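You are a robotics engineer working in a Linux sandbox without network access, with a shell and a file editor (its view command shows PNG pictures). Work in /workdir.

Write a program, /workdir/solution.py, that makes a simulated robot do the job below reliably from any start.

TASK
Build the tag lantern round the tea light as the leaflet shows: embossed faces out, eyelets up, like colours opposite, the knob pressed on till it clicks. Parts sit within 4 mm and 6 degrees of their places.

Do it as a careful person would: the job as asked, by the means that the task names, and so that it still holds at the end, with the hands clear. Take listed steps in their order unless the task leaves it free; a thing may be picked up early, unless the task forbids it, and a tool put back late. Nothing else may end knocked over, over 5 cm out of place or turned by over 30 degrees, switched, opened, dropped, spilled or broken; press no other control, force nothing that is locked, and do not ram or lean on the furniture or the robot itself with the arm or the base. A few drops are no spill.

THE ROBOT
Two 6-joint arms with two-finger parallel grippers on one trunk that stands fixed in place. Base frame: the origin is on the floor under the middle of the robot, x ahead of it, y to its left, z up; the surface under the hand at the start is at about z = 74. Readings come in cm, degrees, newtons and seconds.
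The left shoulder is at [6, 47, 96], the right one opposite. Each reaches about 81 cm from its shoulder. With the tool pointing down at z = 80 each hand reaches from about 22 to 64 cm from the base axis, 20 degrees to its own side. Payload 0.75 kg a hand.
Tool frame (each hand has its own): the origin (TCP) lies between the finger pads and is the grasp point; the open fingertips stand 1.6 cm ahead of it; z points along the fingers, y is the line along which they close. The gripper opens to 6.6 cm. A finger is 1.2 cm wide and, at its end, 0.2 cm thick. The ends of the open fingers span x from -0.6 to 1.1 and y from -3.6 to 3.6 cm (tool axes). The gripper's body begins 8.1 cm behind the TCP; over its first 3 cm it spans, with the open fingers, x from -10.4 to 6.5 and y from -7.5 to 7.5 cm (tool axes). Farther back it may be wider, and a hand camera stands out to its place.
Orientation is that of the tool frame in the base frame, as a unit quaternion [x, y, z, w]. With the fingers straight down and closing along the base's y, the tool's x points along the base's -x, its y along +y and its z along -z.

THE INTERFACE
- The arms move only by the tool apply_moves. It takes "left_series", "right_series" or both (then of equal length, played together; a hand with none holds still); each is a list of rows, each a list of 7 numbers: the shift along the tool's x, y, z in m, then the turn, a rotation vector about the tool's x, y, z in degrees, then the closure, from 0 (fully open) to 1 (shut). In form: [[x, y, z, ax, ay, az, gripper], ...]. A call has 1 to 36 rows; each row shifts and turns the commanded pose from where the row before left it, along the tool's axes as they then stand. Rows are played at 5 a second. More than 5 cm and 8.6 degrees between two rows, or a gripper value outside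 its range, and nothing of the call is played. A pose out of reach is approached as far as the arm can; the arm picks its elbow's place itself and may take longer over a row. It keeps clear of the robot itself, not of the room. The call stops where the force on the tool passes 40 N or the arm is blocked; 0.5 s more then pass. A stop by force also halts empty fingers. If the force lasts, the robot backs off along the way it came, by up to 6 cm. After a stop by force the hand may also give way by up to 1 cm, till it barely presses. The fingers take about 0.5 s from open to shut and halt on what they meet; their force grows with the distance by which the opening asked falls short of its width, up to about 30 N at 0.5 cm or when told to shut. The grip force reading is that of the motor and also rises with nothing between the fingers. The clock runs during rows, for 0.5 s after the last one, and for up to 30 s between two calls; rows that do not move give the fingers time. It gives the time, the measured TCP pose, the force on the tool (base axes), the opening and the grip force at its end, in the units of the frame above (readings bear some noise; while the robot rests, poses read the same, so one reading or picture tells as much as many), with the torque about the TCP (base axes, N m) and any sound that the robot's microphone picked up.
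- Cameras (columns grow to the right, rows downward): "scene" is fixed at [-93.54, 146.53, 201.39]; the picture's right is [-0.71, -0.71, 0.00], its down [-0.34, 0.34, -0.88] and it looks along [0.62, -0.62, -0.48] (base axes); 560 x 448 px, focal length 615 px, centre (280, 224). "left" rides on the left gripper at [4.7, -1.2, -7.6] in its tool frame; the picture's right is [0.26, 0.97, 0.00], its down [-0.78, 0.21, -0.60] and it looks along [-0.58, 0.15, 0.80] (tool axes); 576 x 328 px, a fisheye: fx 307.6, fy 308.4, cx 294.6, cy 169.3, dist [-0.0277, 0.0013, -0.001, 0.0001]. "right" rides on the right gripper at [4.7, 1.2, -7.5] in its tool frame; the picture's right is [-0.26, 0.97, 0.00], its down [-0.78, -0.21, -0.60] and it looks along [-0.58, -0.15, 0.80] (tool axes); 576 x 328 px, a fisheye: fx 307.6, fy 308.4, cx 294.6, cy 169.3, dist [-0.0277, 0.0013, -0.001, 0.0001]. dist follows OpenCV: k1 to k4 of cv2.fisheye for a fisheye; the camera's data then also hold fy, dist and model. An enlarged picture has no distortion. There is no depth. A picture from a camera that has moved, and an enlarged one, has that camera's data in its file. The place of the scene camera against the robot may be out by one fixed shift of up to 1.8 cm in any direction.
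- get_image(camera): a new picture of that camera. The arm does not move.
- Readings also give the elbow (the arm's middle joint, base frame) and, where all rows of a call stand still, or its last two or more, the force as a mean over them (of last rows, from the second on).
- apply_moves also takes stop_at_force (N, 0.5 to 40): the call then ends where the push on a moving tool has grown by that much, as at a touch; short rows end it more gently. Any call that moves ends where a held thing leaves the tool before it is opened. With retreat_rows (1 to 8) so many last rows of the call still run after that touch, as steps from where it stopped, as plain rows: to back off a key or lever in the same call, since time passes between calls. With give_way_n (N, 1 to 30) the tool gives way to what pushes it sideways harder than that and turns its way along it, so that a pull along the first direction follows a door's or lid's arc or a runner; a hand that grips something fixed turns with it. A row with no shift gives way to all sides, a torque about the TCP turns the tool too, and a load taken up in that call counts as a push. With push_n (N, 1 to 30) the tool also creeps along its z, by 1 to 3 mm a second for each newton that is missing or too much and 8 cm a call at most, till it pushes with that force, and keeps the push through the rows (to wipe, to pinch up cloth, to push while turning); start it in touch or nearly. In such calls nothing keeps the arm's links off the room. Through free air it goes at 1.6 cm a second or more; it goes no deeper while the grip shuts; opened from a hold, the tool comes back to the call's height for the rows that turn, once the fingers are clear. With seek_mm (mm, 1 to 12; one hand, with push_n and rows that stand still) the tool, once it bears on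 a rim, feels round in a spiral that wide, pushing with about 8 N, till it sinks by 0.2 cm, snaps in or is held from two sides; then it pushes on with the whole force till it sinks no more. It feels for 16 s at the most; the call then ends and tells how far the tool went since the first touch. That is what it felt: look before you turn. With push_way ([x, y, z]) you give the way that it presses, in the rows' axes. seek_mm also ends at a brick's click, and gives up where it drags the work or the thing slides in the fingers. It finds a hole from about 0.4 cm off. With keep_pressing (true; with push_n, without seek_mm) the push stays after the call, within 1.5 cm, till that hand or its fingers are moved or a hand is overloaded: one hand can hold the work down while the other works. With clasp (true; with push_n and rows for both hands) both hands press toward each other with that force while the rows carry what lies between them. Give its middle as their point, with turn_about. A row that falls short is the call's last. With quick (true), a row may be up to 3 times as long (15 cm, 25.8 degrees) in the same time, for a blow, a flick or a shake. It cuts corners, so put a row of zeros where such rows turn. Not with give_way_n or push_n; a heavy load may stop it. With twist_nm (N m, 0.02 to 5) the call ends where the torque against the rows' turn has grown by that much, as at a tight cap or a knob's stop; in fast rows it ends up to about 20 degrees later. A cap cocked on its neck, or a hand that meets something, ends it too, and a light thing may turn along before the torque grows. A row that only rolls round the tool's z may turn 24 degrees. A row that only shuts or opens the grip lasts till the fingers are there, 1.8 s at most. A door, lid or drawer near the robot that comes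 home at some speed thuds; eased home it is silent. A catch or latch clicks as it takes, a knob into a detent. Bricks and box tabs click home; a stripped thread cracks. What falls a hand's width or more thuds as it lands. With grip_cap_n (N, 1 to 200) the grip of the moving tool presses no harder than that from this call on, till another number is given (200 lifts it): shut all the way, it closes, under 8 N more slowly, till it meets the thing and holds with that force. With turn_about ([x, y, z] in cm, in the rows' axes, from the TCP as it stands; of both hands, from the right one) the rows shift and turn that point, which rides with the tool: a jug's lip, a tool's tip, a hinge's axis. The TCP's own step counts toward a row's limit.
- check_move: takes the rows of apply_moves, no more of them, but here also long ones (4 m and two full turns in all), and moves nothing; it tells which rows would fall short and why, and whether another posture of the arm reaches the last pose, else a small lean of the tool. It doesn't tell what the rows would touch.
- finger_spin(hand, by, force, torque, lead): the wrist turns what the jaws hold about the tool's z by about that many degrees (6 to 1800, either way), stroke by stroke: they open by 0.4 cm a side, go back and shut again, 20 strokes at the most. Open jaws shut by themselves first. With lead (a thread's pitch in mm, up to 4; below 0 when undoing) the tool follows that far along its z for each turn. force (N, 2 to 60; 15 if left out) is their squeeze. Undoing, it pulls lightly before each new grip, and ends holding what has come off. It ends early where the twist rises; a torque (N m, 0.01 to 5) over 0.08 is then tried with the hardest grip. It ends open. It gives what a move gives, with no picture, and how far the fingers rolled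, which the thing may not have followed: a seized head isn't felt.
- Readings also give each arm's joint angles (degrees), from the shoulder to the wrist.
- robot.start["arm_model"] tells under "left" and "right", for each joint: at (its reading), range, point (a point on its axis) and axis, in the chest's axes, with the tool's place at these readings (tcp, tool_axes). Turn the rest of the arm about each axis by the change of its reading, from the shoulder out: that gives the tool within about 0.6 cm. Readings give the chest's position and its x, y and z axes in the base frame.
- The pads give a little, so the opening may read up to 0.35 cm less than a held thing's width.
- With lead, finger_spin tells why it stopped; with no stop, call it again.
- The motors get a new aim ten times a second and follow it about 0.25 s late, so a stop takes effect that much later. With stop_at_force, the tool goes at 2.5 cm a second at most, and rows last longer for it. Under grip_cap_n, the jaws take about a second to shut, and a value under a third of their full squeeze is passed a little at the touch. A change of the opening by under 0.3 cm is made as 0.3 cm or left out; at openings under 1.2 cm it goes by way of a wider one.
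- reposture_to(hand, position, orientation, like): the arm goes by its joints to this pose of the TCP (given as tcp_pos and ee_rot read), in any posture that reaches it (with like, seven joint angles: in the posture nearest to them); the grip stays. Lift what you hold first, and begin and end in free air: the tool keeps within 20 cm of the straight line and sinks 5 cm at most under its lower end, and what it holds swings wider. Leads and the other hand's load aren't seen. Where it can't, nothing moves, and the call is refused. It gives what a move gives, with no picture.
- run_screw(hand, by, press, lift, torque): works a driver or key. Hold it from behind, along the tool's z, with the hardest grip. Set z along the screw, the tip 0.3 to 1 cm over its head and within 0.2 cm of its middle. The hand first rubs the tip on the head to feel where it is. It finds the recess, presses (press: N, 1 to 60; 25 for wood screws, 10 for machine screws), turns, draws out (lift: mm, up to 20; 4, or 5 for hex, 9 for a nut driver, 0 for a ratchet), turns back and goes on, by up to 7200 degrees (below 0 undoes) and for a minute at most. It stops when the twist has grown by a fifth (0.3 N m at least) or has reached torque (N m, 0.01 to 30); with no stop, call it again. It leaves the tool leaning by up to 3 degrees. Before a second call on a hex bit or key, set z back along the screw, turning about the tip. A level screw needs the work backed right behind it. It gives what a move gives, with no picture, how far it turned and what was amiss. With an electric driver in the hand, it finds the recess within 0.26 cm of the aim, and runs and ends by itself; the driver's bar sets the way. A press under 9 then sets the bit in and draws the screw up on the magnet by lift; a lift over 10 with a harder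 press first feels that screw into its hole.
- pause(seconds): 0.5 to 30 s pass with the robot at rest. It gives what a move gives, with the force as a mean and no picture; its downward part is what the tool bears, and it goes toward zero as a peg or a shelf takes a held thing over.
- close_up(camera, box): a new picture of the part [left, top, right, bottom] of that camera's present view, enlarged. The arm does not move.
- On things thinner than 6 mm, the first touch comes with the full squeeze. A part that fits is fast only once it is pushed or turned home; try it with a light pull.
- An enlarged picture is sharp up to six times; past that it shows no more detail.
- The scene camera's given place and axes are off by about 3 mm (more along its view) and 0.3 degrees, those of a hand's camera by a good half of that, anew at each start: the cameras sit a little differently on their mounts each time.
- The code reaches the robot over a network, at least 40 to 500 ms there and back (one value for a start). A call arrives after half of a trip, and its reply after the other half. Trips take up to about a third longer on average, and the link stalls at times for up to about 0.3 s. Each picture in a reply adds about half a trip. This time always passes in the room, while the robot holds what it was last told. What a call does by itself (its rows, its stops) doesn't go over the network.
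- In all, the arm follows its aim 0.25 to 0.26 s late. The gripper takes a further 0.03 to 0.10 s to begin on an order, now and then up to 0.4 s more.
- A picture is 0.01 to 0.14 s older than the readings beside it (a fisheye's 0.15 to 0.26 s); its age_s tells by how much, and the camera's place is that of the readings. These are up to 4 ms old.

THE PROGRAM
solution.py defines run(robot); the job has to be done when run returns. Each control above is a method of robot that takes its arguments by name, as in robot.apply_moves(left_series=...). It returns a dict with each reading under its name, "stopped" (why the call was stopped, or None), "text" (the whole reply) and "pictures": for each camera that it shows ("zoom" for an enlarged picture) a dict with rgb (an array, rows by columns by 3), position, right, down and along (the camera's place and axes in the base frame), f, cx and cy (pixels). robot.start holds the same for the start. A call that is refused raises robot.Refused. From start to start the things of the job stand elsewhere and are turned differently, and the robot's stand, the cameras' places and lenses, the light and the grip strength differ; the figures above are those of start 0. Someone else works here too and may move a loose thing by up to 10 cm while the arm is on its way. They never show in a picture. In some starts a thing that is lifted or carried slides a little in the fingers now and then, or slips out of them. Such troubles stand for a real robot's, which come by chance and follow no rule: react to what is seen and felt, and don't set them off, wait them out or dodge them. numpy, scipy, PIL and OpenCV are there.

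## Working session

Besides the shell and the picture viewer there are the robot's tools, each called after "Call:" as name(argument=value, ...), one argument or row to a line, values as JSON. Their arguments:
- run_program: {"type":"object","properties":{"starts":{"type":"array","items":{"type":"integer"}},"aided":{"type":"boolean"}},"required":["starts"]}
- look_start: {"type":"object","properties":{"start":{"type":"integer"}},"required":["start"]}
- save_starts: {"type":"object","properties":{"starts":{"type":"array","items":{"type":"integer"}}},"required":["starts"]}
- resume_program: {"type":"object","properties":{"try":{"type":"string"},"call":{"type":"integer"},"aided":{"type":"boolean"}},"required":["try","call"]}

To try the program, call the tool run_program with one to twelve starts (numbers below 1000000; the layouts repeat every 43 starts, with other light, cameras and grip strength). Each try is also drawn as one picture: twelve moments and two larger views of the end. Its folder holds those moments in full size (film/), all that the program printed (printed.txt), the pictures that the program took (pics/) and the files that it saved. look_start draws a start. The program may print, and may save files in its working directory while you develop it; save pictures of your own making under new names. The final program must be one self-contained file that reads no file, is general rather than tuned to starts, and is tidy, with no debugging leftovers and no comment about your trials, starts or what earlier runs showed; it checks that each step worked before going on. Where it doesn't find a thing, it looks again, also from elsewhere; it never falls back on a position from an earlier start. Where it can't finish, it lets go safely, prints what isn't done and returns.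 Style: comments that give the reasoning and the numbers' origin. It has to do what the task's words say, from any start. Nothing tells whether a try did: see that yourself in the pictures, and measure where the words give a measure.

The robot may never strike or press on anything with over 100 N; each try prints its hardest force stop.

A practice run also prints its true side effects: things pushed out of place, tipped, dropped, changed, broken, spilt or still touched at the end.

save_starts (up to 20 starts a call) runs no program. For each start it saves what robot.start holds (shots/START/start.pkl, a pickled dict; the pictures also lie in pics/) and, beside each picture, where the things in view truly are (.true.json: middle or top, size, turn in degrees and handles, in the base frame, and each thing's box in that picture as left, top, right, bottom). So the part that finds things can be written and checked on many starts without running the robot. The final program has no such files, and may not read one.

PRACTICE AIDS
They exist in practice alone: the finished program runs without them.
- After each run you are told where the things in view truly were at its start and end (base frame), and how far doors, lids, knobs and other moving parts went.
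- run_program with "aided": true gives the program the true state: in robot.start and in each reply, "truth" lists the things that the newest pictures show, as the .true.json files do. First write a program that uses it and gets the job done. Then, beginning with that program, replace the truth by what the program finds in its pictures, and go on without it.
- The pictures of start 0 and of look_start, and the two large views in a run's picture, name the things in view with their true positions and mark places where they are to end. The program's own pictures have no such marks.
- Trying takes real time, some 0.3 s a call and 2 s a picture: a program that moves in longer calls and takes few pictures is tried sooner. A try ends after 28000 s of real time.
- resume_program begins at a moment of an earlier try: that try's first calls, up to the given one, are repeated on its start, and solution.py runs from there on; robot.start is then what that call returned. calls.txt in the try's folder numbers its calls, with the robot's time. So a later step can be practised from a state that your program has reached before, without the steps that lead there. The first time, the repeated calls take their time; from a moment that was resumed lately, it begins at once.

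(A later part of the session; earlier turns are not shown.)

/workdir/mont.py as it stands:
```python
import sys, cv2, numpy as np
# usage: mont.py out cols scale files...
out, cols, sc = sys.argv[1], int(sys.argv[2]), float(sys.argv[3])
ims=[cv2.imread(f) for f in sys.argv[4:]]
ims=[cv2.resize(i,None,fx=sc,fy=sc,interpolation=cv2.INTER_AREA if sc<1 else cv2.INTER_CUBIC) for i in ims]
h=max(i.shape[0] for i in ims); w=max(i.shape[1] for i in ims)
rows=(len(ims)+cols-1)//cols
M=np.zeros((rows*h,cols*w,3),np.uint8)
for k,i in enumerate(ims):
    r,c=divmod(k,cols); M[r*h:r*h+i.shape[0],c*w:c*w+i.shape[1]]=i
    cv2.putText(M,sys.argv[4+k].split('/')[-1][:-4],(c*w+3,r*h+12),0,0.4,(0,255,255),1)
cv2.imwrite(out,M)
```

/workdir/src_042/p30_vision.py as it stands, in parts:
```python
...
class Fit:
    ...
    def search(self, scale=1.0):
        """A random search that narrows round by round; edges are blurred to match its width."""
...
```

Call:
run_program(
  starts=[301,304,307,309,312,315,317,320,323,326,329,332],
  aided=true,
)

```text
start 301: the program ran to its end; ended at 1149 s after 718 calls; force stops 0; side effects: none; picture: runs/045_start301/film.png
truly, at the start (base frame, cm): lantern foot middle [44.9, -7.2, 75.1], turned 161.0 degrees; battery tea light middle [33.1, 18.2, 76.6], turned -55.0 degrees; grooved post middle [55.2, 28.2, 81.5], turned -96.0 degrees; grooved post middle [54.5, 22.2, 81.5], turned -96.0 degrees; grooved post middle [53.9, 16.3, 81.5], turned -96.0 degrees; grooved post middle [53.2, 10.3, 81.5], turned -96.0 degrees; pink pierced tag middle [49.0, -28.0, 80.2], turned -90.0 degrees; teal pierced tag middle [49.0, -39.0, 80.2], turned -90.0 degrees; pink pierced tag middle [55.0, -39.0, 80.2], turned -90.0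 degrees; teal pierced tag middle [55.0, -28.0, 80.2], turned -90.0 degrees; lantern top frame middle [44.8, 21.8, 75.8], turned 118.0 degrees; copper roof middle [41.0, -21.5, 77.4], turned 120.0 degrees; roof knob middle [52.1, -34.2, 75.9], turned -27.0 degrees; lantern tag board middle [45.0, -33.5, 75.5], turned -90.0 degrees; inking leaflet middle [68.1, 86.0, 85.3], turned -90.0 degrees
truly, at the end (base frame, cm): lantern foot middle [36.7, -5.6, 75.1], turned -170.0 degrees; battery tea light middle [36.8, -5.7, 77.5], turned -55.0 degrees; grooved post middle [33.0, -3.1, 81.3], turned -170.0 degrees; grooved post middle [39.2, -2.0, 81.3], turned -170.0 degrees; grooved post middle [34.1, -9.3, 81.3], turned -170.0 degrees; grooved post middle [40.4, -8.2, 81.3], turned -170.0 degrees; teal pierced tag middle [37.2, -8.7, 81.6], turned 10.0 degrees; pink pierced tag middle [33.6, -6.2, 81.6], turned -81.0 degrees; lantern top frame middle [36.7, -5.6, 87.7], turned 100.0 degrees; copper roof middle [36.7, -5.7, 90.0], turned 100.0 degrees; roof knob middle [36.7, -5.7, 92.9], turned 10.0 degrees; lantern tag board middle [44.9, -33.5, 75.5], turned -90.0 degrees; lantern post board middle [45.4, 20.2, 75.1], turned -97.0 degrees

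start 304: the program ran to its end; ended at 149 s after 64 calls; force stops 0; side effects: none; picture: runs/045_start304/film.png
truly, at the start (base frame, cm): lantern foot middle [49.8, -6.7, 75.1], turned 95.0 degrees; battery tea light middle [48.3, 18.5, 76.6], turned 117.0 degrees; grooved post middle [54.1, 34.1, 81.5], turned -76.0 degrees; grooved post middle [55.5, 28.3, 81.5], turned -76.0 degrees; grooved post middle [56.9, 22.5, 81.5], turned -76.0 degrees; grooved post middle [58.3, 16.6, 81.5], turned -76.0 degrees; pink pierced tag middle [48.8, -22.1, 80.2], turned -88.0 degrees; teal pierced tag middle [49.2, -33.1, 80.2], turned -88.0 degrees; pink pierced tag middle [55.2, -32.9, 80.2], turned -88.0 degrees; teal pierced tag middle [54.8, -21.9, 80.2], turned -88.0 degrees; lantern top frame middle [38.5, 35.4, 75.4], turned -70.0 degrees; copper roof middle [30.8, -33.3, 77.2], turned -139.0 degrees; roof knob middle [40.9, -31.8, 75.9], turned -100.0 degrees; lantern tag board middle [45.0, -27.7, 75.5], turned -88.0 degrees; lantern post board middle [48.0, 23.4, 75.1], turned -76.0 degrees
truly, at the end (base frame, cm): lantern foot middle [49.8, -6.7, 75.1], turned 95.0 degrees; battery tea light middle [48.3, 18.5, 76.6], turned 117.0 degrees; grooved post middle [54.1, 34.1, 81.5], turned -76.0 degrees; grooved post middle [55.5, 28.3, 81.5], turned -76.0 degrees; grooved post middle [56.9, 22.5, 81.5], turned -76.0 degrees; grooved post middle [58.3, 16.6, 81.5], turned -76.0 degrees; pink pierced tag middle [48.8, -22.1, 80.2], turned -88.0 degrees; teal pierced tag middle [49.2, -33.1, 80.2], turned -88.0 degrees; pink pierced tag middle [55.2, -32.9, 80.2], turned -88.0 degrees; teal pierced tag middle [54.8, -21.9, 80.2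], turned -88.0 degrees; lantern top frame middle [38.5, 35.4, 75.4], turned -70.0 degrees; copper roof middle [30.8, -33.3, 77.2], turned -139.0 degrees; roof knob middle [40.9, -31.8, 75.9], turned -100.0 degrees; lantern tag board middle [45.0, -27.7, 75.5], turned -88.0 degrees; lantern post board middle [48.0, 23.4, 75.1], turned -76.0 degrees; lantern leaflet middle [78.6, -1.0, 87.3], turned -82.0 degrees

start 307: the program ran to its end; ended at 1059 s after 704 calls; force stops 0; side effects: none; picture: runs/045_start307/film.png
truly, at the start (base frame, cm): lantern foot middle [44.2, -3.4, 75.1], turned -58.0 degrees; battery tea light middle [39.1, 11.1, 76.6], turned 27.0 degrees; grooved post middle [53.5, 30.5, 81.5], turned -90.0 degrees; grooved post middle [53.5, 24.5, 81.5], turned -90.0 degrees; grooved post middle [53.5, 18.5, 81.5], turned -90.0 degrees; grooved post middle [53.5, 12.5, 81.5], turned -90.0 degrees; pink pierced tag middle [47.4, -24.8, 80.2], turned -87.0 degrees; teal pierced tag middle [47.9, -35.8, 80.2], turned -87.0 degrees; pink pierced tag middle [53.9, -35.5, 80.2], turned -87.0 degrees; teal pierced tag middle [53.4, -24.5, 80.2], turned -87.0 degrees; lantern top frame middle [44.8, 25.7, 76.0], turned -20.0 degrees; copper roof middle [37.2, -26.3, 77.6], turned -87.0 degrees; lantern tag board middle [43.7, -30.5, 75.5], turned -87.0 degrees; lantern post board middle [45.0, 21.5, 75.1], turned -90.0 degrees
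truly, at the end (base frame, cm): lantern foot middle [35.6, -5.7, 75.1], turned -78.0 degrees; grooved post middle [31.9, -3.2, 81.3], turned -168.0 degrees; grooved post middle [38.1, -1.9, 81.3], turned -168.0 degrees; grooved post middle [33.1, -9.4, 81.3], turned -168.0 degrees; grooved post middle [39.3, -8.2, 81.3], turned -168.0 degrees; teal pierced tag middle [36.2, -8.8, 81.6], turned 12.0 degrees; pink pierced tag middle [32.5, -6.3, 81.6], turned -79.0 degrees; teal pierced tag middle [34.9, -2.6, 81.6], turned -168.0 degrees; lantern top frame middle [35.6, -5.7, 87.7], turned 12.0 degrees; copper roof middle [35.7, -5.8, 90.0], turned 12.0 degrees; roof knob middle [35.7, -5.8, 92.9], turned -156.0 degrees; lantern tag board middle [43.4, -30.5, 75.5], turned -87.0 degrees; lantern post board middle [44.8, 21.4, 75.1], turned -90.0 degrees

start 309: the program ran to its end; ended at 1374 s after 880 calls; force stops 0; side effects: none; picture: runs/045_start309/film.png
truly, at the start (base frame, cm): lantern foot middle [42.7, -2.7, 75.1], turned -85.0 degrees; battery tea light middle [57.3, 16.8, 76.6], turned -106.0 degrees; grooved post middle [53.0, 32.0, 81.5], turned -90.0 degrees; grooved post middle [52.9, 26.0, 81.5], turned -90.0 degrees; grooved post middle [52.9, 20.0, 81.5], turned -90.0 degrees; grooved post middle [52.8, 14.0, 81.5], turned -90.0 degrees; pink pierced tag middle [49.7, -22.6, 80.2], turned -90.0 degrees; teal pierced tag middle [49.6, -33.6, 80.2], turned -90.0 degrees; pink pierced tag middle [55.6, -33.6, 80.2], turned -90.0 degrees; teal pierced tag middle [55.7, -22.6, 80.2], turned -90.0 degrees; lantern top frame middle [40.8, 32.3, 76.1], turned -109.0 degrees; copper roof middle [34.1, -16.4, 77.4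], turned -83.0 degrees; roof knob middle [46.2, -32.1, 75.9], turned -11.0 degrees; lantern tag board middle [45.6, -28.0, 75.5], turned -90.0 degrees; lantern post board middle [44.4, 23.1, 75.1], turned -90.0 degrees; lantern leaflet middle [73.3, -6.2, 87.3], turned -93.0 degrees
truly, at the end (base frame, cm): lantern foot middle [35.2, -4.6, 75.1], turned -80.0 degrees; grooved post middle [31.6, -2.0, 81.3], turned -170.0 degrees; grooved post middle [37.8, -0.9, 81.3], turned -170.0 degrees; grooved post middle [32.6, -8.2, 81.3], turned -80.0 degrees; grooved post middle [38.9, -7.2, 81.3], turned -170.0 degrees; teal pierced tag middle [34.7, -1.4, 81.6], turned -170.0 degrees; pink pierced tag middle [32.1, -5.1, 81.6], turned -80.0 degrees; teal pierced tag middle [35.8, -7.7, 81.6], turned 10.0 degrees; lantern top frame middle [35.2, -4.6, 87.7], turned -80.0 degrees; copper roof middle [35.2, -4.7, 90.0], turned -170.0 degrees; roof knob middle [35.2, -4.7, 92.9], turned 57.0 degrees; lantern tag board middle [45.2, -28.1, 75.5], turned -91.0 degrees; lantern post board middle [43.6, 23.5, 75.1], turned -90.0 degrees

start 312: the program ran to its end; ended at 1255 s after 698 calls; force stops 0; side effects: none; picture: runs/045_start312/film.png
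truly, at the start (base frame, cm): lantern foot middle [51.2, -3.2, 75.1], turned -156.0 degrees; battery tea light middle [48.5, 17.7, 76.6], turned -167.0 degrees; grooved post middle [55.3, 29.7, 81.5], turned -94.0 degrees; grooved post middle [54.8, 23.8, 81.5], turned -94.0 degrees; grooved post middle [54.3, 17.8, 81.5], turned -94.0 degrees; grooved post middle [53.9, 11.8, 81.5], turned -94.0 degrees; pink pierced tag middle [48.4, -27.8, 80.2], turned -88.0 degrees; teal pierced tag middle [48.8, -38.8, 80.2], turned -88.0 degrees; pink pierced tag middle [54.8, -38.6, 80.2], turned -88.0 degrees; teal pierced tag middle [54.4, -27.6, 80.2], turned -88.0 degrees; lantern top frame middle [45.9, 32.0, 75.8], turned -20.0 degrees; copper roof middle [35.4, -19.6, 77.2], turned 76.0 degrees; roof knob middle [44.7, -42.3, 75.9], turned 135.0 degrees; lantern tag board middle [44.6, -33.5, 75.5], turned -88.0 degrees; inking leaflet middle [68.1, 86.0, 85.3], turned -90.0 degrees; lantern leaflet middle [79.1, -7.4, 87.3], turned -101.0 degrees
truly, at the end (base frame, cm): lantern foot middle [35.1, -5.5, 75.1], turned -169.0 degrees; grooved post middle [31.4, -3.0, 81.3], turned -169.0 degrees; grooved post middle [37.6, -1.7, 81.3], turned -169.0 degrees; grooved post middle [32.6, -9.2, 81.3], turned -169.0 degrees; grooved post middle [38.8, -8.0, 81.3], turned -169.0 degrees; teal pierced tag middle [35.7, -8.5, 81.6], turned 11.0 degrees; pink pierced tag middle [32.0, -6.1, 81.6], turned -79.0 degrees; teal pierced tag middle [34.5, -2.3, 81.6], turned -169.0 degrees; lantern top frame middle [35.1, -5.5, 87.7], turned 11.0 degrees; copper roof middle [35.2, -5.5, 90.0], turned 12.0 degrees; roof knob middle [35.2, -5.5, 92.9], turned 170.0 degrees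; lantern tag board middle [44.2, -33.5, 75.5], turned -88.0 degrees; lantern post board middle [45.8, 21.5, 75.1], turned -94.0 degrees

start 315: the program ran to its end; ended at 1182 s after 731 calls; force stops 0; side effects: none; picture: runs/045_start315/film.png
truly, at the start (base frame, cm): lantern foot middle [44.6, 0.4, 75.1], turned -73.0 degrees; battery tea light middle [33.8, 32.7, 76.4], turned -16.0 degrees; grooved post middle [56.2, 34.4, 81.5], turned -93.0 degrees; grooved post middle [55.9, 28.5, 81.5], turned -93.0 degrees; grooved post middle [55.5, 22.5, 81.5], turned -93.0 degrees; grooved post middle [55.2, 16.5, 81.5], turned -93.0 degrees; pink pierced tag middle [49.8, -23.2, 80.2], turned -93.0 degrees; teal pierced tag middle [49.2, -34.2, 80.2], turned -93.0 degrees; pink pierced tag middle [55.2, -34.5, 80.2], turned -93.0 degrees; teal pierced tag middle [55.8, -23.5, 80.2], turned -93.0 degrees; lantern top frame middle [44.0, 34.4, 76.0], turned -17.0 degrees; copper roof middle [30.7, -34.2, 77.1], turned 101.0 degrees; roof knob middle [41.7, -39.5, 75.9], turned 121.0 degrees; lantern post board middle [47.2, 25.9, 75.1], turned -93.0 degrees; lantern tag board middle [45.5, -28.4, 75.5], turned -93.0 degrees
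truly, at the end (base frame, cm): lantern foot middle [35.3, -5.7, 75.1], turned -79.0 degrees; battery tea light middle [35.4, -5.7, 77.5], turned 42.0 degrees; grooved post middle [31.7, -3.1, 81.3], turned -169.0 degrees; grooved post middle [37.9, -1.9, 81.3], turned -169.0 degrees; grooved post middle [32.8, -9.4, 81.3], turned -170.0 degrees; grooved post middle [39.0, -8.2, 81.3], turned -170.0 degrees; teal pierced tag middle [35.9, -8.8, 81.6], turned 10.0 degrees; pink pierced tag middle [32.3, -6.3, 81.6], turned -80.0 degrees; teal pierced tag middle [34.8, -2.6, 81.6], turned -170.0 degrees; lantern top frame middle [35.4, -5.7, 87.7], turned 101.0 degrees; copper roof middle [35.3, -5.7, 90.0], turned 99.0 degrees; roof knob middle [35.3, -5.7, 92.9], turned -167.0 degrees; lantern tag board middle [45.2, -28.4, 75.5], turned -93.0 degrees; lantern post board middle [46.9, 25.7, 75.1], turned -93.0 degrees
frame: the right arm was held up on its way (it would have met the other arm or a joint's limit); trying again
roof: the roof has slipped out of the fingers; trying again

start 317: the program ran to its end; ended at 1350 s after 735 calls; force stops 0; side effects: none; picture: runs/045_start317/film.png
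truly, at the start (base frame, cm): lantern foot middle [53.0, -2.4, 75.1], turned 78.0 degrees; battery tea light middle [53.7, 12.2, 76.3], turned -167.0 degrees; grooved post middle [58.5, 35.5, 81.5], turned -90.0 degrees; grooved post middle [58.5, 29.5, 81.5], turned -90.0 degrees; grooved post middle [58.5, 23.5, 81.5], turned -90.0 degrees; grooved post middle [58.5, 17.5, 81.5], turned -90.0 degrees; pink pierced tag middle [53.5, -21.0, 80.2], turned -86.0 degrees; teal pierced tag middle [54.3, -32.0, 80.2], turned -86.0 degrees; pink pierced tag middle [60.3, -31.5, 80.2], turned -86.0 degrees; teal pierced tag middle [59.4, -20.6, 80.2], turned -86.0 degrees; lantern top frame middle [47.1, 34.2, 76.1], turned -143.0 degrees; copper roof middle [38.3, -26.3, 77.5], turned 8.0 degrees; roof knob middle [51.3, -29.9, 75.9], turned -10.0 degrees; lantern post board middle [50.0, 26.5, 75.1], turned -90.0 degrees; lantern tag board middle [49.9, -26.8, 75.5], turned -86.0 degrees
truly, at the end (base frame, cm): lantern foot middle [36.3, -8.0, 75.1], turned 101.0 degrees; grooved post middle [32.5, -5.5, 81.3], turned -169.0 degrees; grooved post middle [38.7, -4.3, 81.3], turned -169.0 degrees; grooved post middle [33.8, -11.7, 81.3], turned -169.0 degrees; grooved post middle [40.0, -10.5, 81.3], turned -169.0 degrees; pink pierced tag middle [36.9, -11.1, 81.6], turned 11.0 degrees; pink pierced tag middle [35.6, -4.9, 81.6], turned -169.0 degrees; teal pierced tag middle [33.2, -8.6, 81.6], turned -79.0 degrees; lantern top frame middle [36.3, -8.0, 87.7], turned -169.0 degrees; copper roof middle [36.4, -8.1, 90.0], turned 11.0 degrees; roof knob middle [36.4, -8.1, 92.9], turned 30.0 degrees; lantern tag board middle [49.6, -26.8, 75.5], turned -86.0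 degrees; lantern post board middle [49.8, 26.3, 75.1], turned -90.0 degrees

start 320: the program ran to its end; ended at 1271 s after 705 calls; force stops 0; side effects: none; picture: runs/045_start320/film.png
truly, at the start (base frame, cm): lantern foot middle [48.5, -0.1, 75.1], turned 7.0 degrees; battery tea light middle [45.2, 25.5, 76.6], turned 0.0 degrees; grooved post middle [56.9, 35.0, 81.5], turned -93.0 degrees; grooved post middle [56.6, 29.0, 81.5], turned -93.0 degrees; grooved post middle [56.2, 23.0, 81.5], turned -93.0 degrees; grooved post middle [55.9, 17.0, 81.5], turned -93.0 degrees; pink pierced tag middle [49.5, -21.6, 80.2], turned -91.0 degrees; teal pierced tag middle [49.3, -32.6, 80.2], turned -91.0 degrees; pink pierced tag middle [55.3, -32.7, 80.2], turned -91.0 degrees; teal pierced tag middle [55.5, -21.7, 80.2], turned -91.0 degrees; lantern top frame middle [43.4, 36.8, 76.1], turned -122.0 degrees; copper roof middle [30.9, -36.4, 77.2], turned 127.0 degrees; roof knob middle [40.6, -29.4, 75.9], turned -114.0 degrees; lantern tag board middle [45.4, -27.0, 75.5], turned -91.0 degrees; lantern post board middle [47.9, 26.4, 75.1], turned -93.0 degrees
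truly, at the end (base frame, cm): lantern foot middle [35.4, -5.7, 75.1], turned 10.0 degrees; grooved post middle [31.8, -3.1, 81.3], turned -171.0 degrees; grooved post middle [38.0, -2.0, 81.3], turned -171.0 degrees; grooved post middle [32.9, -9.3, 81.3], turned -171.0 degrees; grooved post middle [39.1, -8.2, 81.3], turned -171.0 degrees; teal pierced tag middle [36.0, -8.8, 81.6], turned 10.0 degrees; pink pierced tag middle [32.4, -6.2, 81.6], turned -80.0 degrees; teal pierced tag middle [35.0, -2.6, 81.6], turned -170.0 degrees; lantern top frame middle [35.5, -5.6, 87.7], turned -81.0 degrees; copper roof middle [35.6, -5.6, 90.0], turned -171.0 degrees; roof knob middle [35.6, -5.6, 92.9], turned -132.0 degrees; lantern tag board middle [45.2, -27.0, 75.5], turned -91.0 degrees; lantern post board middle [47.7, 26.3, 75.1], turned -94.0 degrees

start 323: the program ran to its end; ended at 1408 s after 726 calls; force stops 0; side effects: none; picture: runs/045_start323/film.png
truly, at the start (base frame, cm): lantern foot middle [52.9, -1.3, 75.1], turned -114.0 degrees; battery tea light middle [45.3, 13.5, 76.6], turned -29.0 degrees; grooved post middle [53.7, 32.9, 81.5], turned -87.0 degrees; grooved post middle [54.0, 26.9, 81.5], turned -87.0 degrees; grooved post middle [54.4, 20.9, 81.5], turned -87.0 degrees; grooved post middle [54.7, 14.9, 81.5], turned -87.0 degrees; pink pierced tag middle [48.3, -20.3, 80.2], turned -84.0 degrees; teal pierced tag middle [49.5, -31.3, 80.2], turned -84.0 degrees; pink pierced tag middle [55.5, -30.6, 80.2], turned -84.0 degrees; teal pierced tag middle [54.3, -19.7, 80.2], turned -84.0 degrees; lantern top frame middle [45.7, 28.9, 76.0], turned -176.0 degrees; copper roof middle [32.9, -33.9, 77.4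], turned 179.0 degrees; roof knob middle [51.4, -37.8, 75.9], turned -142.0 degrees; lantern tag board middle [44.9, -26.2, 75.5], turned -84.0 degrees; lantern post board middle [45.7, 23.4, 75.1], turned -87.0 degrees
truly, at the end (base frame, cm): lantern foot middle [35.0, -6.0, 75.1], turned -80.0 degrees; grooved post middle [31.3, -3.4, 81.3], turned -171.0 degrees; grooved post middle [37.6, -2.4, 81.3], turned -170.0 degrees; grooved post middle [32.4, -9.7, 81.3], turned -170.0 degrees; grooved post middle [38.6, -8.6, 81.3], turned -170.0 degrees; teal pierced tag middle [35.5, -9.1, 81.6], turned 9.0 degrees; pink pierced tag middle [31.8, -6.5, 81.6], turned -80.0 degrees; teal pierced tag middle [34.5, -2.9, 81.6], turned -170.0 degrees; lantern top frame middle [35.0, -6.0, 87.7], turned 100.0 degrees; copper roof middle [35.1, -6.1, 90.0], turned -170.0 degrees; roof knob middle [35.1, -6.1, 92.9], turned -37.0 degrees; lantern tag board middle [44.6, -26.3, 75.5], turned -84.0 degrees; lantern post board middle [45.3, 23.3, 75.1], turned -87.0 degrees
foot: the foot isn't where it should be; looking again

start 326: the program ran to its end; ended at 1168 s after 702 calls; force stops 0; side effects: none; picture: runs/045_start326/film.png
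truly, at the start (base frame, cm): lantern foot middle [53.6, -2.4, 75.1], turned -80.0 degrees; battery tea light middle [33.5, 21.0, 76.4], turned 92.0 degrees; grooved post middle [58.0, 33.3, 81.5], turned -98.0 degrees; grooved post middle [57.1, 27.3, 81.5], turned -98.0 degrees; grooved post middle [56.2, 21.4, 81.5], turned -98.0 degrees; grooved post middle [55.4, 15.4, 81.5], turned -98.0 degrees; pink pierced tag middle [49.0, -23.0, 80.2], turned -90.0 degrees; teal pierced tag middle [49.0, -34.0, 80.2], turned -90.0 degrees; pink pierced tag middle [55.0, -34.0, 80.2], turned -90.0 degrees; teal pierced tag middle [55.0, -23.0, 80.2], turned -90.0 degrees; lantern top frame middle [42.4, 29.9, 76.0], turned -2.0 degrees; copper roof middle [33.2, -25.4, 77.5], turned -170.0 degrees; roof knob middle [51.7, -40.4, 75.9], turned -90.0 degrees; lantern tag board middle [45.0, -28.5, 75.5], turned -90.0 degrees; lantern post board middle [48.3, 25.6, 75.1], turned -98.0 degrees
truly, at the end (base frame, cm): lantern foot middle [34.9, -7.5, 75.1], turned -81.0 degrees; battery tea light middle [34.8, -7.7, 77.5], turned 166.0 degrees; grooved post middle [31.3, -4.9, 81.3], turned -171.0 degrees; grooved post middle [37.5, -3.9, 81.3], turned -171.0 degrees; grooved post middle [32.3, -11.2, 81.3], turned -171.0 degrees; grooved post middle [38.5, -10.2, 81.3], turned -171.0 degrees; pink pierced tag middle [35.4, -10.6, 81.6], turned 9.0 degrees; pink pierced tag middle [34.4, -4.5, 81.6], turned -171.0 degrees; teal pierced tag middle [31.8, -8.1, 81.6], turned -81.0 degrees; lantern top frame middle [34.9, -7.6, 87.7], turned -171.0 degrees; copper roof middle [34.9, -7.6, 90.0], turned -171.0 degrees; roof knob middle [34.9, -7.6, 92.9], turned -81.0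 degrees; lantern tag board middle [44.7, -28.5, 75.5], turned -90.0 degrees; lantern post board middle [47.8, 25.6, 75.1], turned -99.0 degrees
knob: the knob isn't where it should be; trying again

start 329: the program ran to its end; ended at 1186 s after 771 calls; force stops 0; side effects: none; picture: runs/045_start329/film.png
truly, at the start (base frame, cm): lantern foot middle [48.1, 2.7, 75.1], turned 140.0 degrees; battery tea light middle [44.3, 21.6, 76.6], turned -73.0 degrees; grooved post middle [53.5, 35.5, 81.5], turned -90.0 degrees; grooved post middle [53.5, 29.5, 81.5], turned -90.0 degrees; grooved post middle [53.5, 23.5, 81.5], turned -90.0 degrees; grooved post middle [53.5, 17.5, 81.5], turned -90.0 degrees; pink pierced tag middle [46.1, -20.8, 80.2], turned -79.0 degrees; teal pierced tag middle [48.2, -31.6, 80.2], turned -79.0 degrees; pink pierced tag middle [54.1, -30.5, 80.2], turned -79.0 degrees; teal pierced tag middle [52.0, -19.7, 80.2], turned -79.0 degrees; lantern top frame middle [42.6, 32.1, 76.1], turned 59.0 degrees; copper roof middle [35.7, -14.6, 77.4], turned 137.0 degrees; roof knob middle [49.9, -38.5, 75.9], turned -44.0 degrees; lantern tag board middle [43.2, -26.9, 75.5], turned -79.0 degrees; lantern post board middle [45.0, 26.5, 75.1], turned -90.0 degrees
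truly, at the end (base frame, cm): lantern foot middle [35.2, -7.4, 75.1], turned 101.0 degrees; grooved post middle [31.5, -4.9, 81.3], turned -79.0 degrees; grooved post middle [37.7, -3.7, 81.3], turned -169.0 degrees; grooved post middle [32.7, -11.1, 81.3], turned -169.0 degrees; grooved post middle [38.9, -9.9, 81.3], turned -170.0 degrees; teal pierced tag middle [35.7, -10.4, 81.6], turned 11.0 degrees; pink pierced tag middle [32.0, -8.0, 81.6], turned -79.0 degrees; teal pierced tag middle [34.5, -4.3, 81.6], turned -169.0 degrees; lantern top frame middle [35.2, -7.4, 87.7], turned -79.0 degrees; copper roof middle [35.3, -7.5, 90.0], turned 101.0 degrees; roof knob middle [35.3, -7.5, 92.9], turned 1.0 degrees; lantern post board middle [44.7, 26.4, 75.1], turned -90.0 degrees; lantern tag board middle [43.0, -27.0, 75.5], turned -79.0 degrees

start 332: the program ran to its end; ended at 1504 s after 837 calls; force stops 0; side effects: none; picture: runs/045_start332/film.png
truly, at the start (base frame, cm): lantern foot middle [42.6, -4.4, 75.1], turned -9.0 degrees; battery tea light middle [33.3, 14.9, 76.3], turned 133.0 degrees; grooved post middle [56.3, 32.2, 81.5], turned -107.0 degrees; grooved post middle [54.6, 26.5, 81.5], turned -107.0 degrees; grooved post middle [52.8, 20.8, 81.5], turned -107.0 degrees; grooved post middle [51.0, 15.0, 81.5], turned -107.0 degrees; pink pierced tag middle [49.0, -23.0, 80.2], turned -90.0 degrees; teal pierced tag middle [49.0, -34.0, 80.2], turned -90.0 degrees; pink pierced tag middle [55.0, -34.0, 80.2], turned -90.0 degrees; teal pierced tag middle [55.0, -23.0, 80.2], turned -90.0 degrees; lantern top frame middle [43.0, 38.2, 76.0], turned 151.0 degrees; copper roof middle [31.2, -20.7, 77.3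], turned 32.0 degrees; roof knob middle [50.3, -40.1, 75.9], turned 178.0 degrees; lantern post board middle [45.6, 26.1, 75.1], turned -107.0 degrees; lantern tag board middle [45.0, -28.5, 75.5], turned -90.0 degrees
truly, at the end (base frame, cm): lantern foot middle [36.3, -6.3, 75.1], turned 10.0 degrees; battery tea light middle [36.4, -6.4, 77.5], turned 145.0 degrees; grooved post middle [32.6, -3.8, 81.3], turned -169.0 degrees; grooved post middle [38.8, -2.7, 81.3], turned -170.0 degrees; grooved post middle [33.8, -10.0, 81.3], turned -169.0 degrees; grooved post middle [40.0, -8.9, 81.3], turned -170.0 degrees; teal pierced tag middle [36.9, -9.5, 81.6], turned 11.0 degrees; pink pierced tag middle [33.2, -6.9, 81.6], turned -80.0 degrees; teal pierced tag middle [35.8, -3.2, 81.6], turned -169.0 degrees; lantern top frame middle [36.4, -6.4, 87.7], turned 10.0 degrees; copper roof middle [36.3, -6.4, 90.0], turned 10.0 degrees; roof knob middle [36.3, -6.4, 92.9], turned -119.0 degrees; lantern tag board middle [44.7, -28.5, 75.5], turned -90.0 degrees; lantern post board middle [45.3, 26.0, 75.1], turned -108.0 degrees
tea light: the tea light isn't where it should be; trying again
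```

```bash
cd /workdir; cut -c1-260 runs/045_start304/log.txt; tail -8 runs/045_start304/moves.txt | cut -c1-400; for d in runs/045_*; do echo $d $(grep -c "ALL DONE" $d/log.txt) $(grep -c "check post" $d/log.txt); done
```

```text
   1    1s mount left [  0.97 178.  ] [-0.06  0.17  0.13]
   2    2s mount right [  0.93 178.  ] [ 0.09  0.07 -0.04]
   6    5s   examine foot [47.5 -5. ] share 0.58
   9    9s   examine foot [55. -7.] share 0.97
  12   13s   examine foot [24. -3.] share 0.40
  13   14s   examine foot [51. -2.] share 0.96
  17   19s   examine foot [49.  -7.5] share 0.97
  20   22s   examine foot [48. -6.] share 0.97
  23   26s   examine foot [50. -6.] share 0.95
  23   26s offsets [ 0.76  0.37  0.17  0.48 -4.51  1.79] [ 0.51  1.15 -1.33 -4.12  0.56 -2.29] misfit 10.3 foot at [50.69 -7.26 75.1 ] yaw 94 tilt 0.0 | err [ 0.89 -0.56  0.  ] yaw -1 true tilt 0
  27   31s   examine foot [47. -4.] share 0.57
  30   34s   examine foot [48.  -8.5] share 0.97
  33   38s   examine foot [51.  -7.5] share 0.97
  37   42s   examine foot [49. -7.] share 0.97
  40   46s   examine foot [48.5 -7. ] share 0.98
  43   49s   examine foot [49.5 -7. ] share 0.94
  43   50s offsets [ 0.24  2.71 -2.95  2.66 -3.34  1.02] [ 0.15  0.29 -0.14 -3.73  0.46 -3.86] misfit 8.3 foot at [50.21 -7.65 75.1 ] yaw 95 tilt 0.0 | err [ 0.41 -0.95  0.  ] yaw -0 true tilt 0
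  47   54s   examine foot [47. -4.] share 0.56
  50   58s   examine foot [55.  -7.5] share 0.97
  53   63s   examine foot [24.  -3.5] share 0.38
  54   65s   examine foot [51. -2.] share 0.97
  58   71s   examine foot [49.  -7.5] share 0.97
  61   76s   examine foot [47.5 -6.5] share 0.97
  64   80s   examine foot [50. -6.] share 0.94
  64   80s offsets [ 0.77  0.48  0.04  0.46 -4.52  1.79] [ 0.47  1.14 -1.35 -4.12  0.65 -2.34] misfit 10.8 foot at [50.71 -7.3  75.1 ] yaw 94 tilt 0.0 | err [ 0.91 -0.6   0.  ] yaw -1 true tilt 0
  64   80s Traceback (most recent call last):
  File "solution.py", line 5, in run
    c=Builder(robot); c.build(); c.clear_hands(); log('ALL DONE')
                      ~~~~~~~^^
  File "/workdir/src/p70_build.py", line 39, in build
    self.survey()
    ~~~~~~~~~~~^^
  File "/workdir/src/p55_survey.py", line 82, in survey
    self.calibrate()
    ~~~~~~~~~~~~~~^^
  File "/workdir/src/p55_survey.py", line 133, in calibrate
    raise Trouble("the arms' offsets could not be measured")
load.Trouble: the arms' offsets could not be measured

44 apply_moves right 19 {} t 103.1 [31.94, -39.92, 105.03] q [14.9, -17.3, 0.0, 110.0, 0.5, 86.9, -5.0] F [4.5, 2.9, 0.8] op 6.59  []
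45 apply_moves left 24 {} t 108.9 [39.82, 6.64, 94.0] q [48.2, 26.3, 0.0, 77.1, 5.4, 62.8, -20.1] F [-4.4, 6.3, -0.5] op 6.59  []
48 apply_moves left 15 {} t 114.1 [33.33, 5.12, 94.45] q [62.2, 16.9, 0.0, 93.6, -17.8, 48.9, 41.0] F [4.2, -6.1, -0.3] op 6.59  []
51 apply_moves left 23 {} t 121.2 [46.11, 6.91, 93.69] q [40.6, 40.2, 0.0, 53.7, 12.8, 78.3, -46.9] F [-8.1, 7.1, -2.6] op 6.59  []
55 apply_moves left 28 {} t 129.8 [31.88, 40.61, 106.17] q [14.2, -15.3, 0.0, 106.1, -0.5, 92.7, -5.0] F [4.8, -1.9, 2.3] op 6.59  []
56 apply_moves right 20 {} t 134.7 [42.93, -14.66, 93.97] q [39.4, 19.4, 0.0, 88.1, 5.2, 58.5, -20.6] F [-4.1, -3.7, -0.3] op 6.59  []
59 apply_moves right 18 {} t 140.7 [42.76, -25.52, 94.76] q [18.1, 4.9, 0.0, 113.1, 37.9, 47.0, -73.8] F [4.8, 2.2, 0.1] op 6.59  []
62 apply_moves right 25 {} t 147.9 [39.29, -11.15, 94.2] q [48.1, 19.4, 0.0, 87.5, -2.7, 59.8, 26.8] F [-4.3, -5.3, 0.5] op 6.59  []
runs/045_start301 1 0
runs/045_start304 1 0
runs/045_start307 1 0
runs/045_start309 1 0
runs/045_start312 1 0
runs/045_start315 1 0
runs/045_start317 1 0
runs/045_start320 1 0
runs/045_start323 1 0
runs/045_start326 1 0
runs/045_start329 1 0
runs/045_start332 1 0
```

```bash
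cd /workdir; python mont.py j.png 4 0.8 $(ls runs/045_start304/v*ex_foot.jpg | head -8); grep -h "examine foot" runs/04[0125]_*/log.txt | awk '{print $NF}' | sort -n | uniq -c | tr '\n' ';'
```

```text
      2 0.24;      2 0.26;      2 0.27;      1 0.30;      1 0.32;      1 0.33;      1 0.34;      1 0.35;      2 0.36;      1 0.37;      2 0.38;      1 0.39;      1 0.40;      1 0.41;      1 0.56;      1 0.57;      1 0.58;      1 0.88;      3 0.89;      4 0.90;     11 0.91;      9 0.92;     17 0.93;     27 0.94;     33 0.95;     61 0.96;     47 0.97;     12 0.98;
```

View /workdir/j.png

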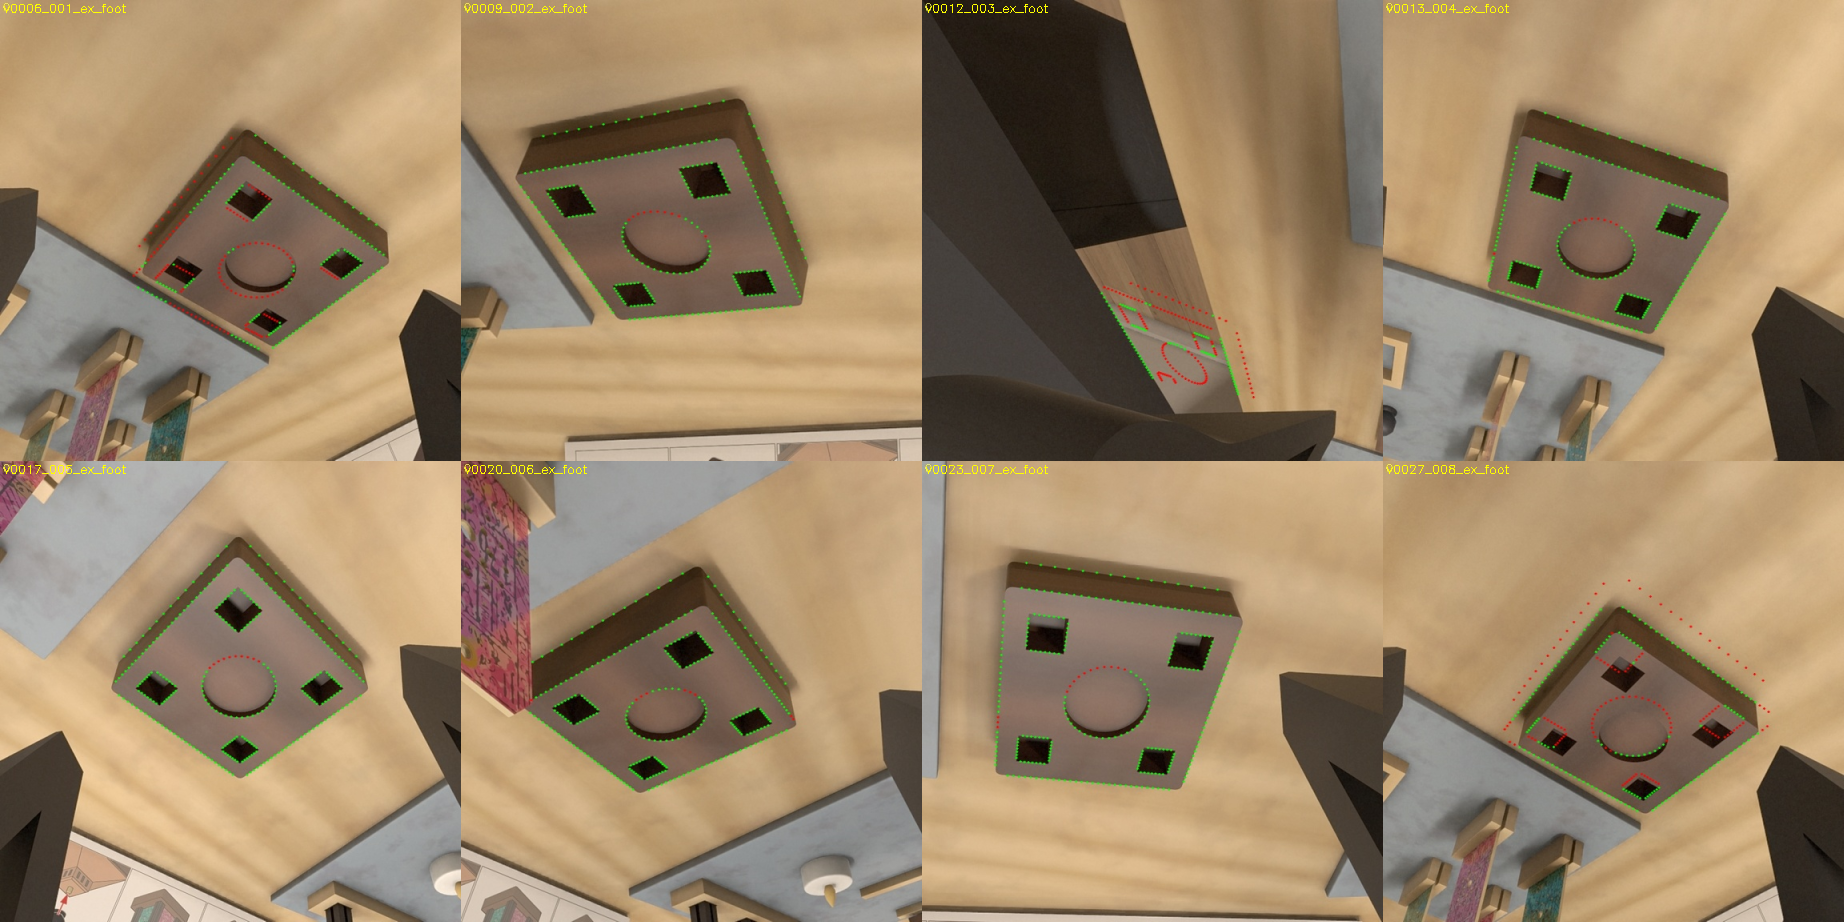

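```bash
cd /workdir; cat > dev/thr.py <<'E'
import re,glob,sys,numpy as np,collections
D=collections.defaultdict(list)
for f in sorted(sum((glob.glob(f'/workdir/runs/{r}_*/log.txt') for r in sys.argv[1:]),[])):
    run=f.split('/')[-2]
    for l in open(f):
        e=re.search(r'err \[([^\]]*)\]',l); e=np.linalg.norm(np.array(e[1].split(),float)) if e else -1
        m=re.search(r'inspect (\w+) \[\s*([\d.]+)\s+([\d.]+)\s*\] (.*?) at',l)
        if m: D['inspect '+m[4]+' '+m[1]].append((float(m[2]),round(e,1),run,l.split()[0]))
        m=re.search(r's foot \[\s*([\d.]+)',l)
        if m: D['lantern'].append((float(m[1]),round(e,1),run,l.split()[0]))
        m=re.search(r'at grip \[\s*([\d.]+)\s+([\d.]+)\s*\] (.*?) at',l)
        if m: D['grip '+m[3]].append((float(m[1]),round(e,1),run,l.split()[0]))
        m=re.search(r'side ([\d.]+) foot',l)
        if m: D['side'].append((float(m[1]),round(e,1),run,l.split()[0]))
        m=re.search(r'board \[(.*?)\]',l)
        if m: D['board'].append((min(eval(m[1])),round(e,1),run,l.split()[0]))
        m=re.search(r'mount \w+ \[\s*([\d.]+)',l)
        if m: D['mount'].append((float(m[1]),0,run,l.split()[0]))
        m=re.search(r'misfit ([\d.]+)',l)
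        if m: D['-misfit'].append((-float(m[1]),round(e,1),run,l.split()[0]))
for k,v in sorted(D.items()):
    v.sort(reverse='False' in k); print(k,len(v),'median',v[len(v)//2][0],*['%.2f/%.1f(%s:%s)'%(a,b,c.replace('_start','/'),d) for a,b,c,d in v[:5]],'| worst err',max((x[1],x[0],x[2],x[3]) for x in v))
E
python dev/thr.py 040 041 042 045
```

```text
-misfit 38 median -0.9 -10.80/1.1(045/304:64) -10.30/1.1(045/304:23) -8.30/1.0(045/304:43) -1.70/0.1(042/262:23) -1.30/0.3(042/271:23) | worst err (np.float64(1.3), -0.9, '041_start218', '26')
board 70 median 0.71 0.45/1.3(041/114:42) 0.49/0.4(042/287:48) 0.49/0.5(041/201:45) 0.49/1.0(041/218:46) 0.50/0.4(042/272:46) | worst err (np.float64(1.7), 0.86, '041_start218', '43')
grip foot 34 median 0.93 0.88/0.5(042/236:70) 0.89/1.1(042/258:68) 0.89/1.1(045/301:69) 0.89/1.3(041/218:71) 0.90/0.1(042/266:69) | worst err (np.float64(1.3), 0.9, '045_start326', '69')
grip frame 36 median 0.93 0.61/1.0(045/326:519) 0.90/0.7(041/201:533) 0.90/1.6(041/218:510) 0.91/0.2(041/233:523) 0.91/0.3(042/278:556) | worst err (np.float64(1.6), 0.9, '041_start218', '510')
grip knob 35 median 0.89 0.50/1.2(042/268:761) 0.79/1.1(045/332:743) 0.80/0.5(042/271:668) 0.81/0.4(045/323:611) 0.84/0.4(045/312:645) | worst err (np.float64(1.4), 0.91, '042_start258', '631')
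grip post 143 median 0.89 0.80/0.3(042/287:155) 0.81/0.1(042/260:197) 0.81/1.3(045/326:122) 0.82/0.3(045/317:123) 0.82/0.4(041/201:141) | worst err (np.float64(1.7), 0.9, '041_start218', '243')
grip roof 39 median 0.89 0.69/0.3(041/230:593) 0.80/0.3(045/315:594) 0.80/0.4(042/272:680) 0.81/0.4(042/236:634) 0.86/0.2(041/233:566) | worst err (np.float64(1.2), 0.92, '045_start301', '604')
grip tag 136 median 0.84 0.60/0.4(042/278:410) 0.65/0.2(041/227:499) 0.69/0.3(045/323:281) 0.69/0.5(045/323:403) 0.70/0.2(041/227:341) | worst err (np.float64(1.5), 0.89, '042_start258', '459')
grip tea light 35 median 0.91 0.59/0.5(042/287:116) 0.63/0.6(041/224:99) 0.70/0.2(041/233:80) 0.71/0.1(041/227:85) 0.74/0.7(041/50:119) | worst err (np.float64(1.5), 0.99, '041_start218', '87')
inspect frame False 9 median 0.2 0.46/53.8(045/312:59) 0.31/22.1(045/312:71) 0.28/24.6(045/312:74) 0.22/51.0(045/312:50) 0.20/6.0(042/262:50) | worst err (np.float64(53.8), 0.46, '045_start312', '59')
inspect frame True 36 median 0.96 0.87/0.7(042/268:641) 0.88/0.5(042/287:53) 0.89/0.2(042/260:54) 0.89/0.5(041/201:50) 0.90/0.7(042/268:53) | worst err (np.float64(1.7), 0.91, '041_start218', '51')
inspect knob False 2 median 0.37 0.42/16.4(042/260:78) 0.37/33.6(041/221:746) | worst err (np.float64(33.6), 0.37, '041_start221', '746')
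inspect knob True 39 median 0.92 0.77/0.4(045/317:660) 0.80/0.1(041/230:636) 0.80/0.8(045/307:601) 0.81/0.3(042/266:698) 0.84/0.3(045/309:805) | worst err (np.float64(1.5), 0.92, '042_start258', '624')
inspect roof True 35 median 0.88 0.83/0.4(042/278:63) 0.85/0.1(042/263:63) 0.85/0.5(042/272:64) 0.86/0.1(041/227:61) 0.86/0.2(041/233:58) | worst err (np.float64(1.3), 0.86, '045_start301', '62')
inspect tea light False 23 median 0.31 0.44/23.2(041/236:58) 0.42/23.4(041/236:120) 0.39/23.6(041/236:108) 0.38/23.1(041/236:74) 0.38/17.9(041/50:53) | worst err (np.float64(85.2), 0.08, '041_start236', '92')
inspect tea light True 35 median 0.83 0.57/0.3(042/271:60) 0.72/0.5(045/315:57) 0.76/0.4(042/266:57) 0.77/0.6(045/320:56) 0.77/0.8(045/326:56) | worst err (np.float64(1.6), 0.87, '041_start218', '56')
lantern 37 median 0.96 0.95/0.4(045/317:79) 0.95/0.7(041/50:111) 0.96/0.1(041/224:72) 0.96/0.1(041/230:72) 0.96/0.2(042/266:77) | worst err (np.float64(1.2), 0.97, '042_start268', '81')
mount 72 median 0.99 0.90/0.0(041/230:1) 0.93/0.0(045/304:2) 0.94/0.0(045/309:1) 0.95/0.0(041/233:1) 0.96/0.0(041/114:1) | worst err (0, 1.0, '045_start332', '2')
side 1734 median 0.91 0.46/0.9(045/332:751) 0.50/0.9(042/268:421) 0.55/0.8(041/114:144) 0.57/0.4(045/315:688) 0.57/0.8(045/332:813) | worst err (np.float64(1.3), 0.9, '042_start268', '275')
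```

```bash
cd /workdir; awk '$1<=95' runs/045_start312/log.txt | cut -c1-200 | tail -28; ls runs/045_start312/*over.jpg; grep -n "RECOVER\|!!" runs/045_*/log.txt | cut -c1-260; python mont.py j.png 1 0.8 $(ls runs/045_start312/*over.jpg | head -5)
```

```text
  17   20s   examine foot [51. -3.] share 0.96
  20   23s   examine foot [51.5 -3.5] share 0.98
  23   27s   examine foot [51. -4.] share 0.96
  23   27s offsets [ 0.12  0.12 -0.22  1.   -1.05  1.78] [-0.21 -0.03  0.06 -0.61  0.41  1.98] misfit 0.5 foot at [51.34 -3.59 75.1 ] yaw 23 tilt 0.0 | err [ 0.14 -0.39  0.  ] yaw -1 true tilt 0
  44   44s board [0.9, 0.86, 0.95, 0.91] post at [54.11 11.37 81.49] yaw 175 tilt 0.0 | err [ 0.21 -0.43 -0.01] yaw -1 true tilt 0 post at [55.54 29.31 81.49] yaw 175 tilt 0.0 | err [ 0.24 -0.39 -0.01
  47   49s board [0.84, 0.59, 0.84, 0.6] tag at [ 48.64 -39.17  80.18] yaw -178 tilt 0.0 | err [-0.16 -0.37 -0.02] yaw -0 true tilt 90 tag at [ 54.29 -27.99  80.18] yaw -178 tilt 0.0 | err [-0.11 -0.3
  50   53s   examine frame [ 34. -17.] share 0.22
  50   53s inspect False [  0.22 260.  ] frame at [ 35.21 -17.85  75.79] yaw 78 tilt 11.2 | err [-10.69 -49.85  -0.01] yaw 8 true tilt 7
  54   57s   examine frame [38.  53.5] share 0.18
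  54   57s inspect False [  0.18 260.  ] frame at [37.9  54.73 76.12] yaw -1 tilt 7.0 | err [-8.   22.73  0.32] yaw 19 true tilt 7
  57   61s   examine frame [ 34. -21.] share 0.48
  59   66s inspect False [  0.46 513.  ] frame at [ 35.84 -20.87  74.25] yaw 76 tilt 16.0 | err [-10.06 -52.87  -1.55] yaw 6 true tilt 7
  71   77s   examine frame [25.5 20.5] share 0.31
  71   77s inspect False [  0.31 260.  ] frame at [26.58 21.29 76.5 ] yaw -0 tilt 15.4 | err [-19.32 -10.71   0.7 ] yaw 20 true tilt 7
  74   81s   examine frame [25.5 15.5] share 0.28
  74   81s inspect False [  0.28 260.  ] frame at [27.28 15.9  75.13] yaw -1 tilt 15.2 | err [-18.62 -16.1   -0.67] yaw 19 true tilt 7
  77   85s   examine frame [46. 33.] share 0.98
  79   90s inspect True [  0.98 520.  ] frame at [46.22 31.64 75.87] yaw 70 tilt 7.1 | err [ 0.32 -0.36  0.07] yaw -0 true tilt 7
  82   94s   examine tea light [49.  17.5] share 0.98
  84   97s inspect True [  0.85 107.  ] tea light at [48.83 17.28 76.53] yaw -1 tilt 0.6 | err [ 0.33 -0.42 -0.07] yaw -14 true tilt 0
  87  102s   examine roof [ 35.  -20.5] share 0.89
  89  105s inspect True [  0.91 520.  ] roof at [ 35.43 -20.05  77.02] yaw 76 tilt 15.6 | err [ 0.03 -0.45 -0.18] yaw -0 true tilt 16
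  89  105s place True [35. -6.] 10 False
  89  105s place False [35. -6.] 10 False
  89  105s place False [35. -6.] 10 False
  89  105s place False [35. -6.] 10 False
  89  105s place False [35. -6.] 10 False
  89  106s plan right foot pick lean 15 toward 23 x [-0.89 -0.38 -0.26] seat lean 15 toward 10 x [-0.95 -0.17 -0.26] [35.  -6.  76.2] tilt 0 q [43. 57. 53. -5. 56. 20.] [ 57.  34.  98. -17.  38.  57.]
runs/045_start312/v0032_007_over.jpg
runs/045_start312/v0041_008_over.jpg
runs/045_start312/v0068_017_over.jpg
runs/045_start312/v0633_081_over.jpg
runs/045_start315/log.txt:224: 555  557s !! travel the right arm was held up on its way (it would have met the other arm or a joint's limit)
runs/045_start315/log.txt:225: 555  557s !! RECOVER frame Trouble("the right arm was held up on its way (it would have met the other arm or a joint's limit)") ['keep_trying:235', '<lambda>:223', 'place:260', 'insert:364', 'watch:315', 'travel:114', 'follow:243
runs/045_start315/log.txt:248: 598  606s !! RECOVER roof Slipped('the roof has slipped out of the fingers') ['keep_trying:235', '<lambda>:223', 'place:259', 'lift:189', 'line:271', 'follow:236', 'play:214']
runs/045_start326/log.txt:245: 621  661s !! RECOVER knob Lost("the knob isn't where it should be") ['keep_trying:235', '<lambda>:223', 'place:258', 'take:177']
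runs/045_start332/log.txt:42: 100  115s !! RECOVER tea light Lost("the tea light isn't where it should be") ['keep_trying:235', '<lambda>:223', 'place:260', 'insert:375', 'enter:388', 'ease_in:402', 'measure:360']
```

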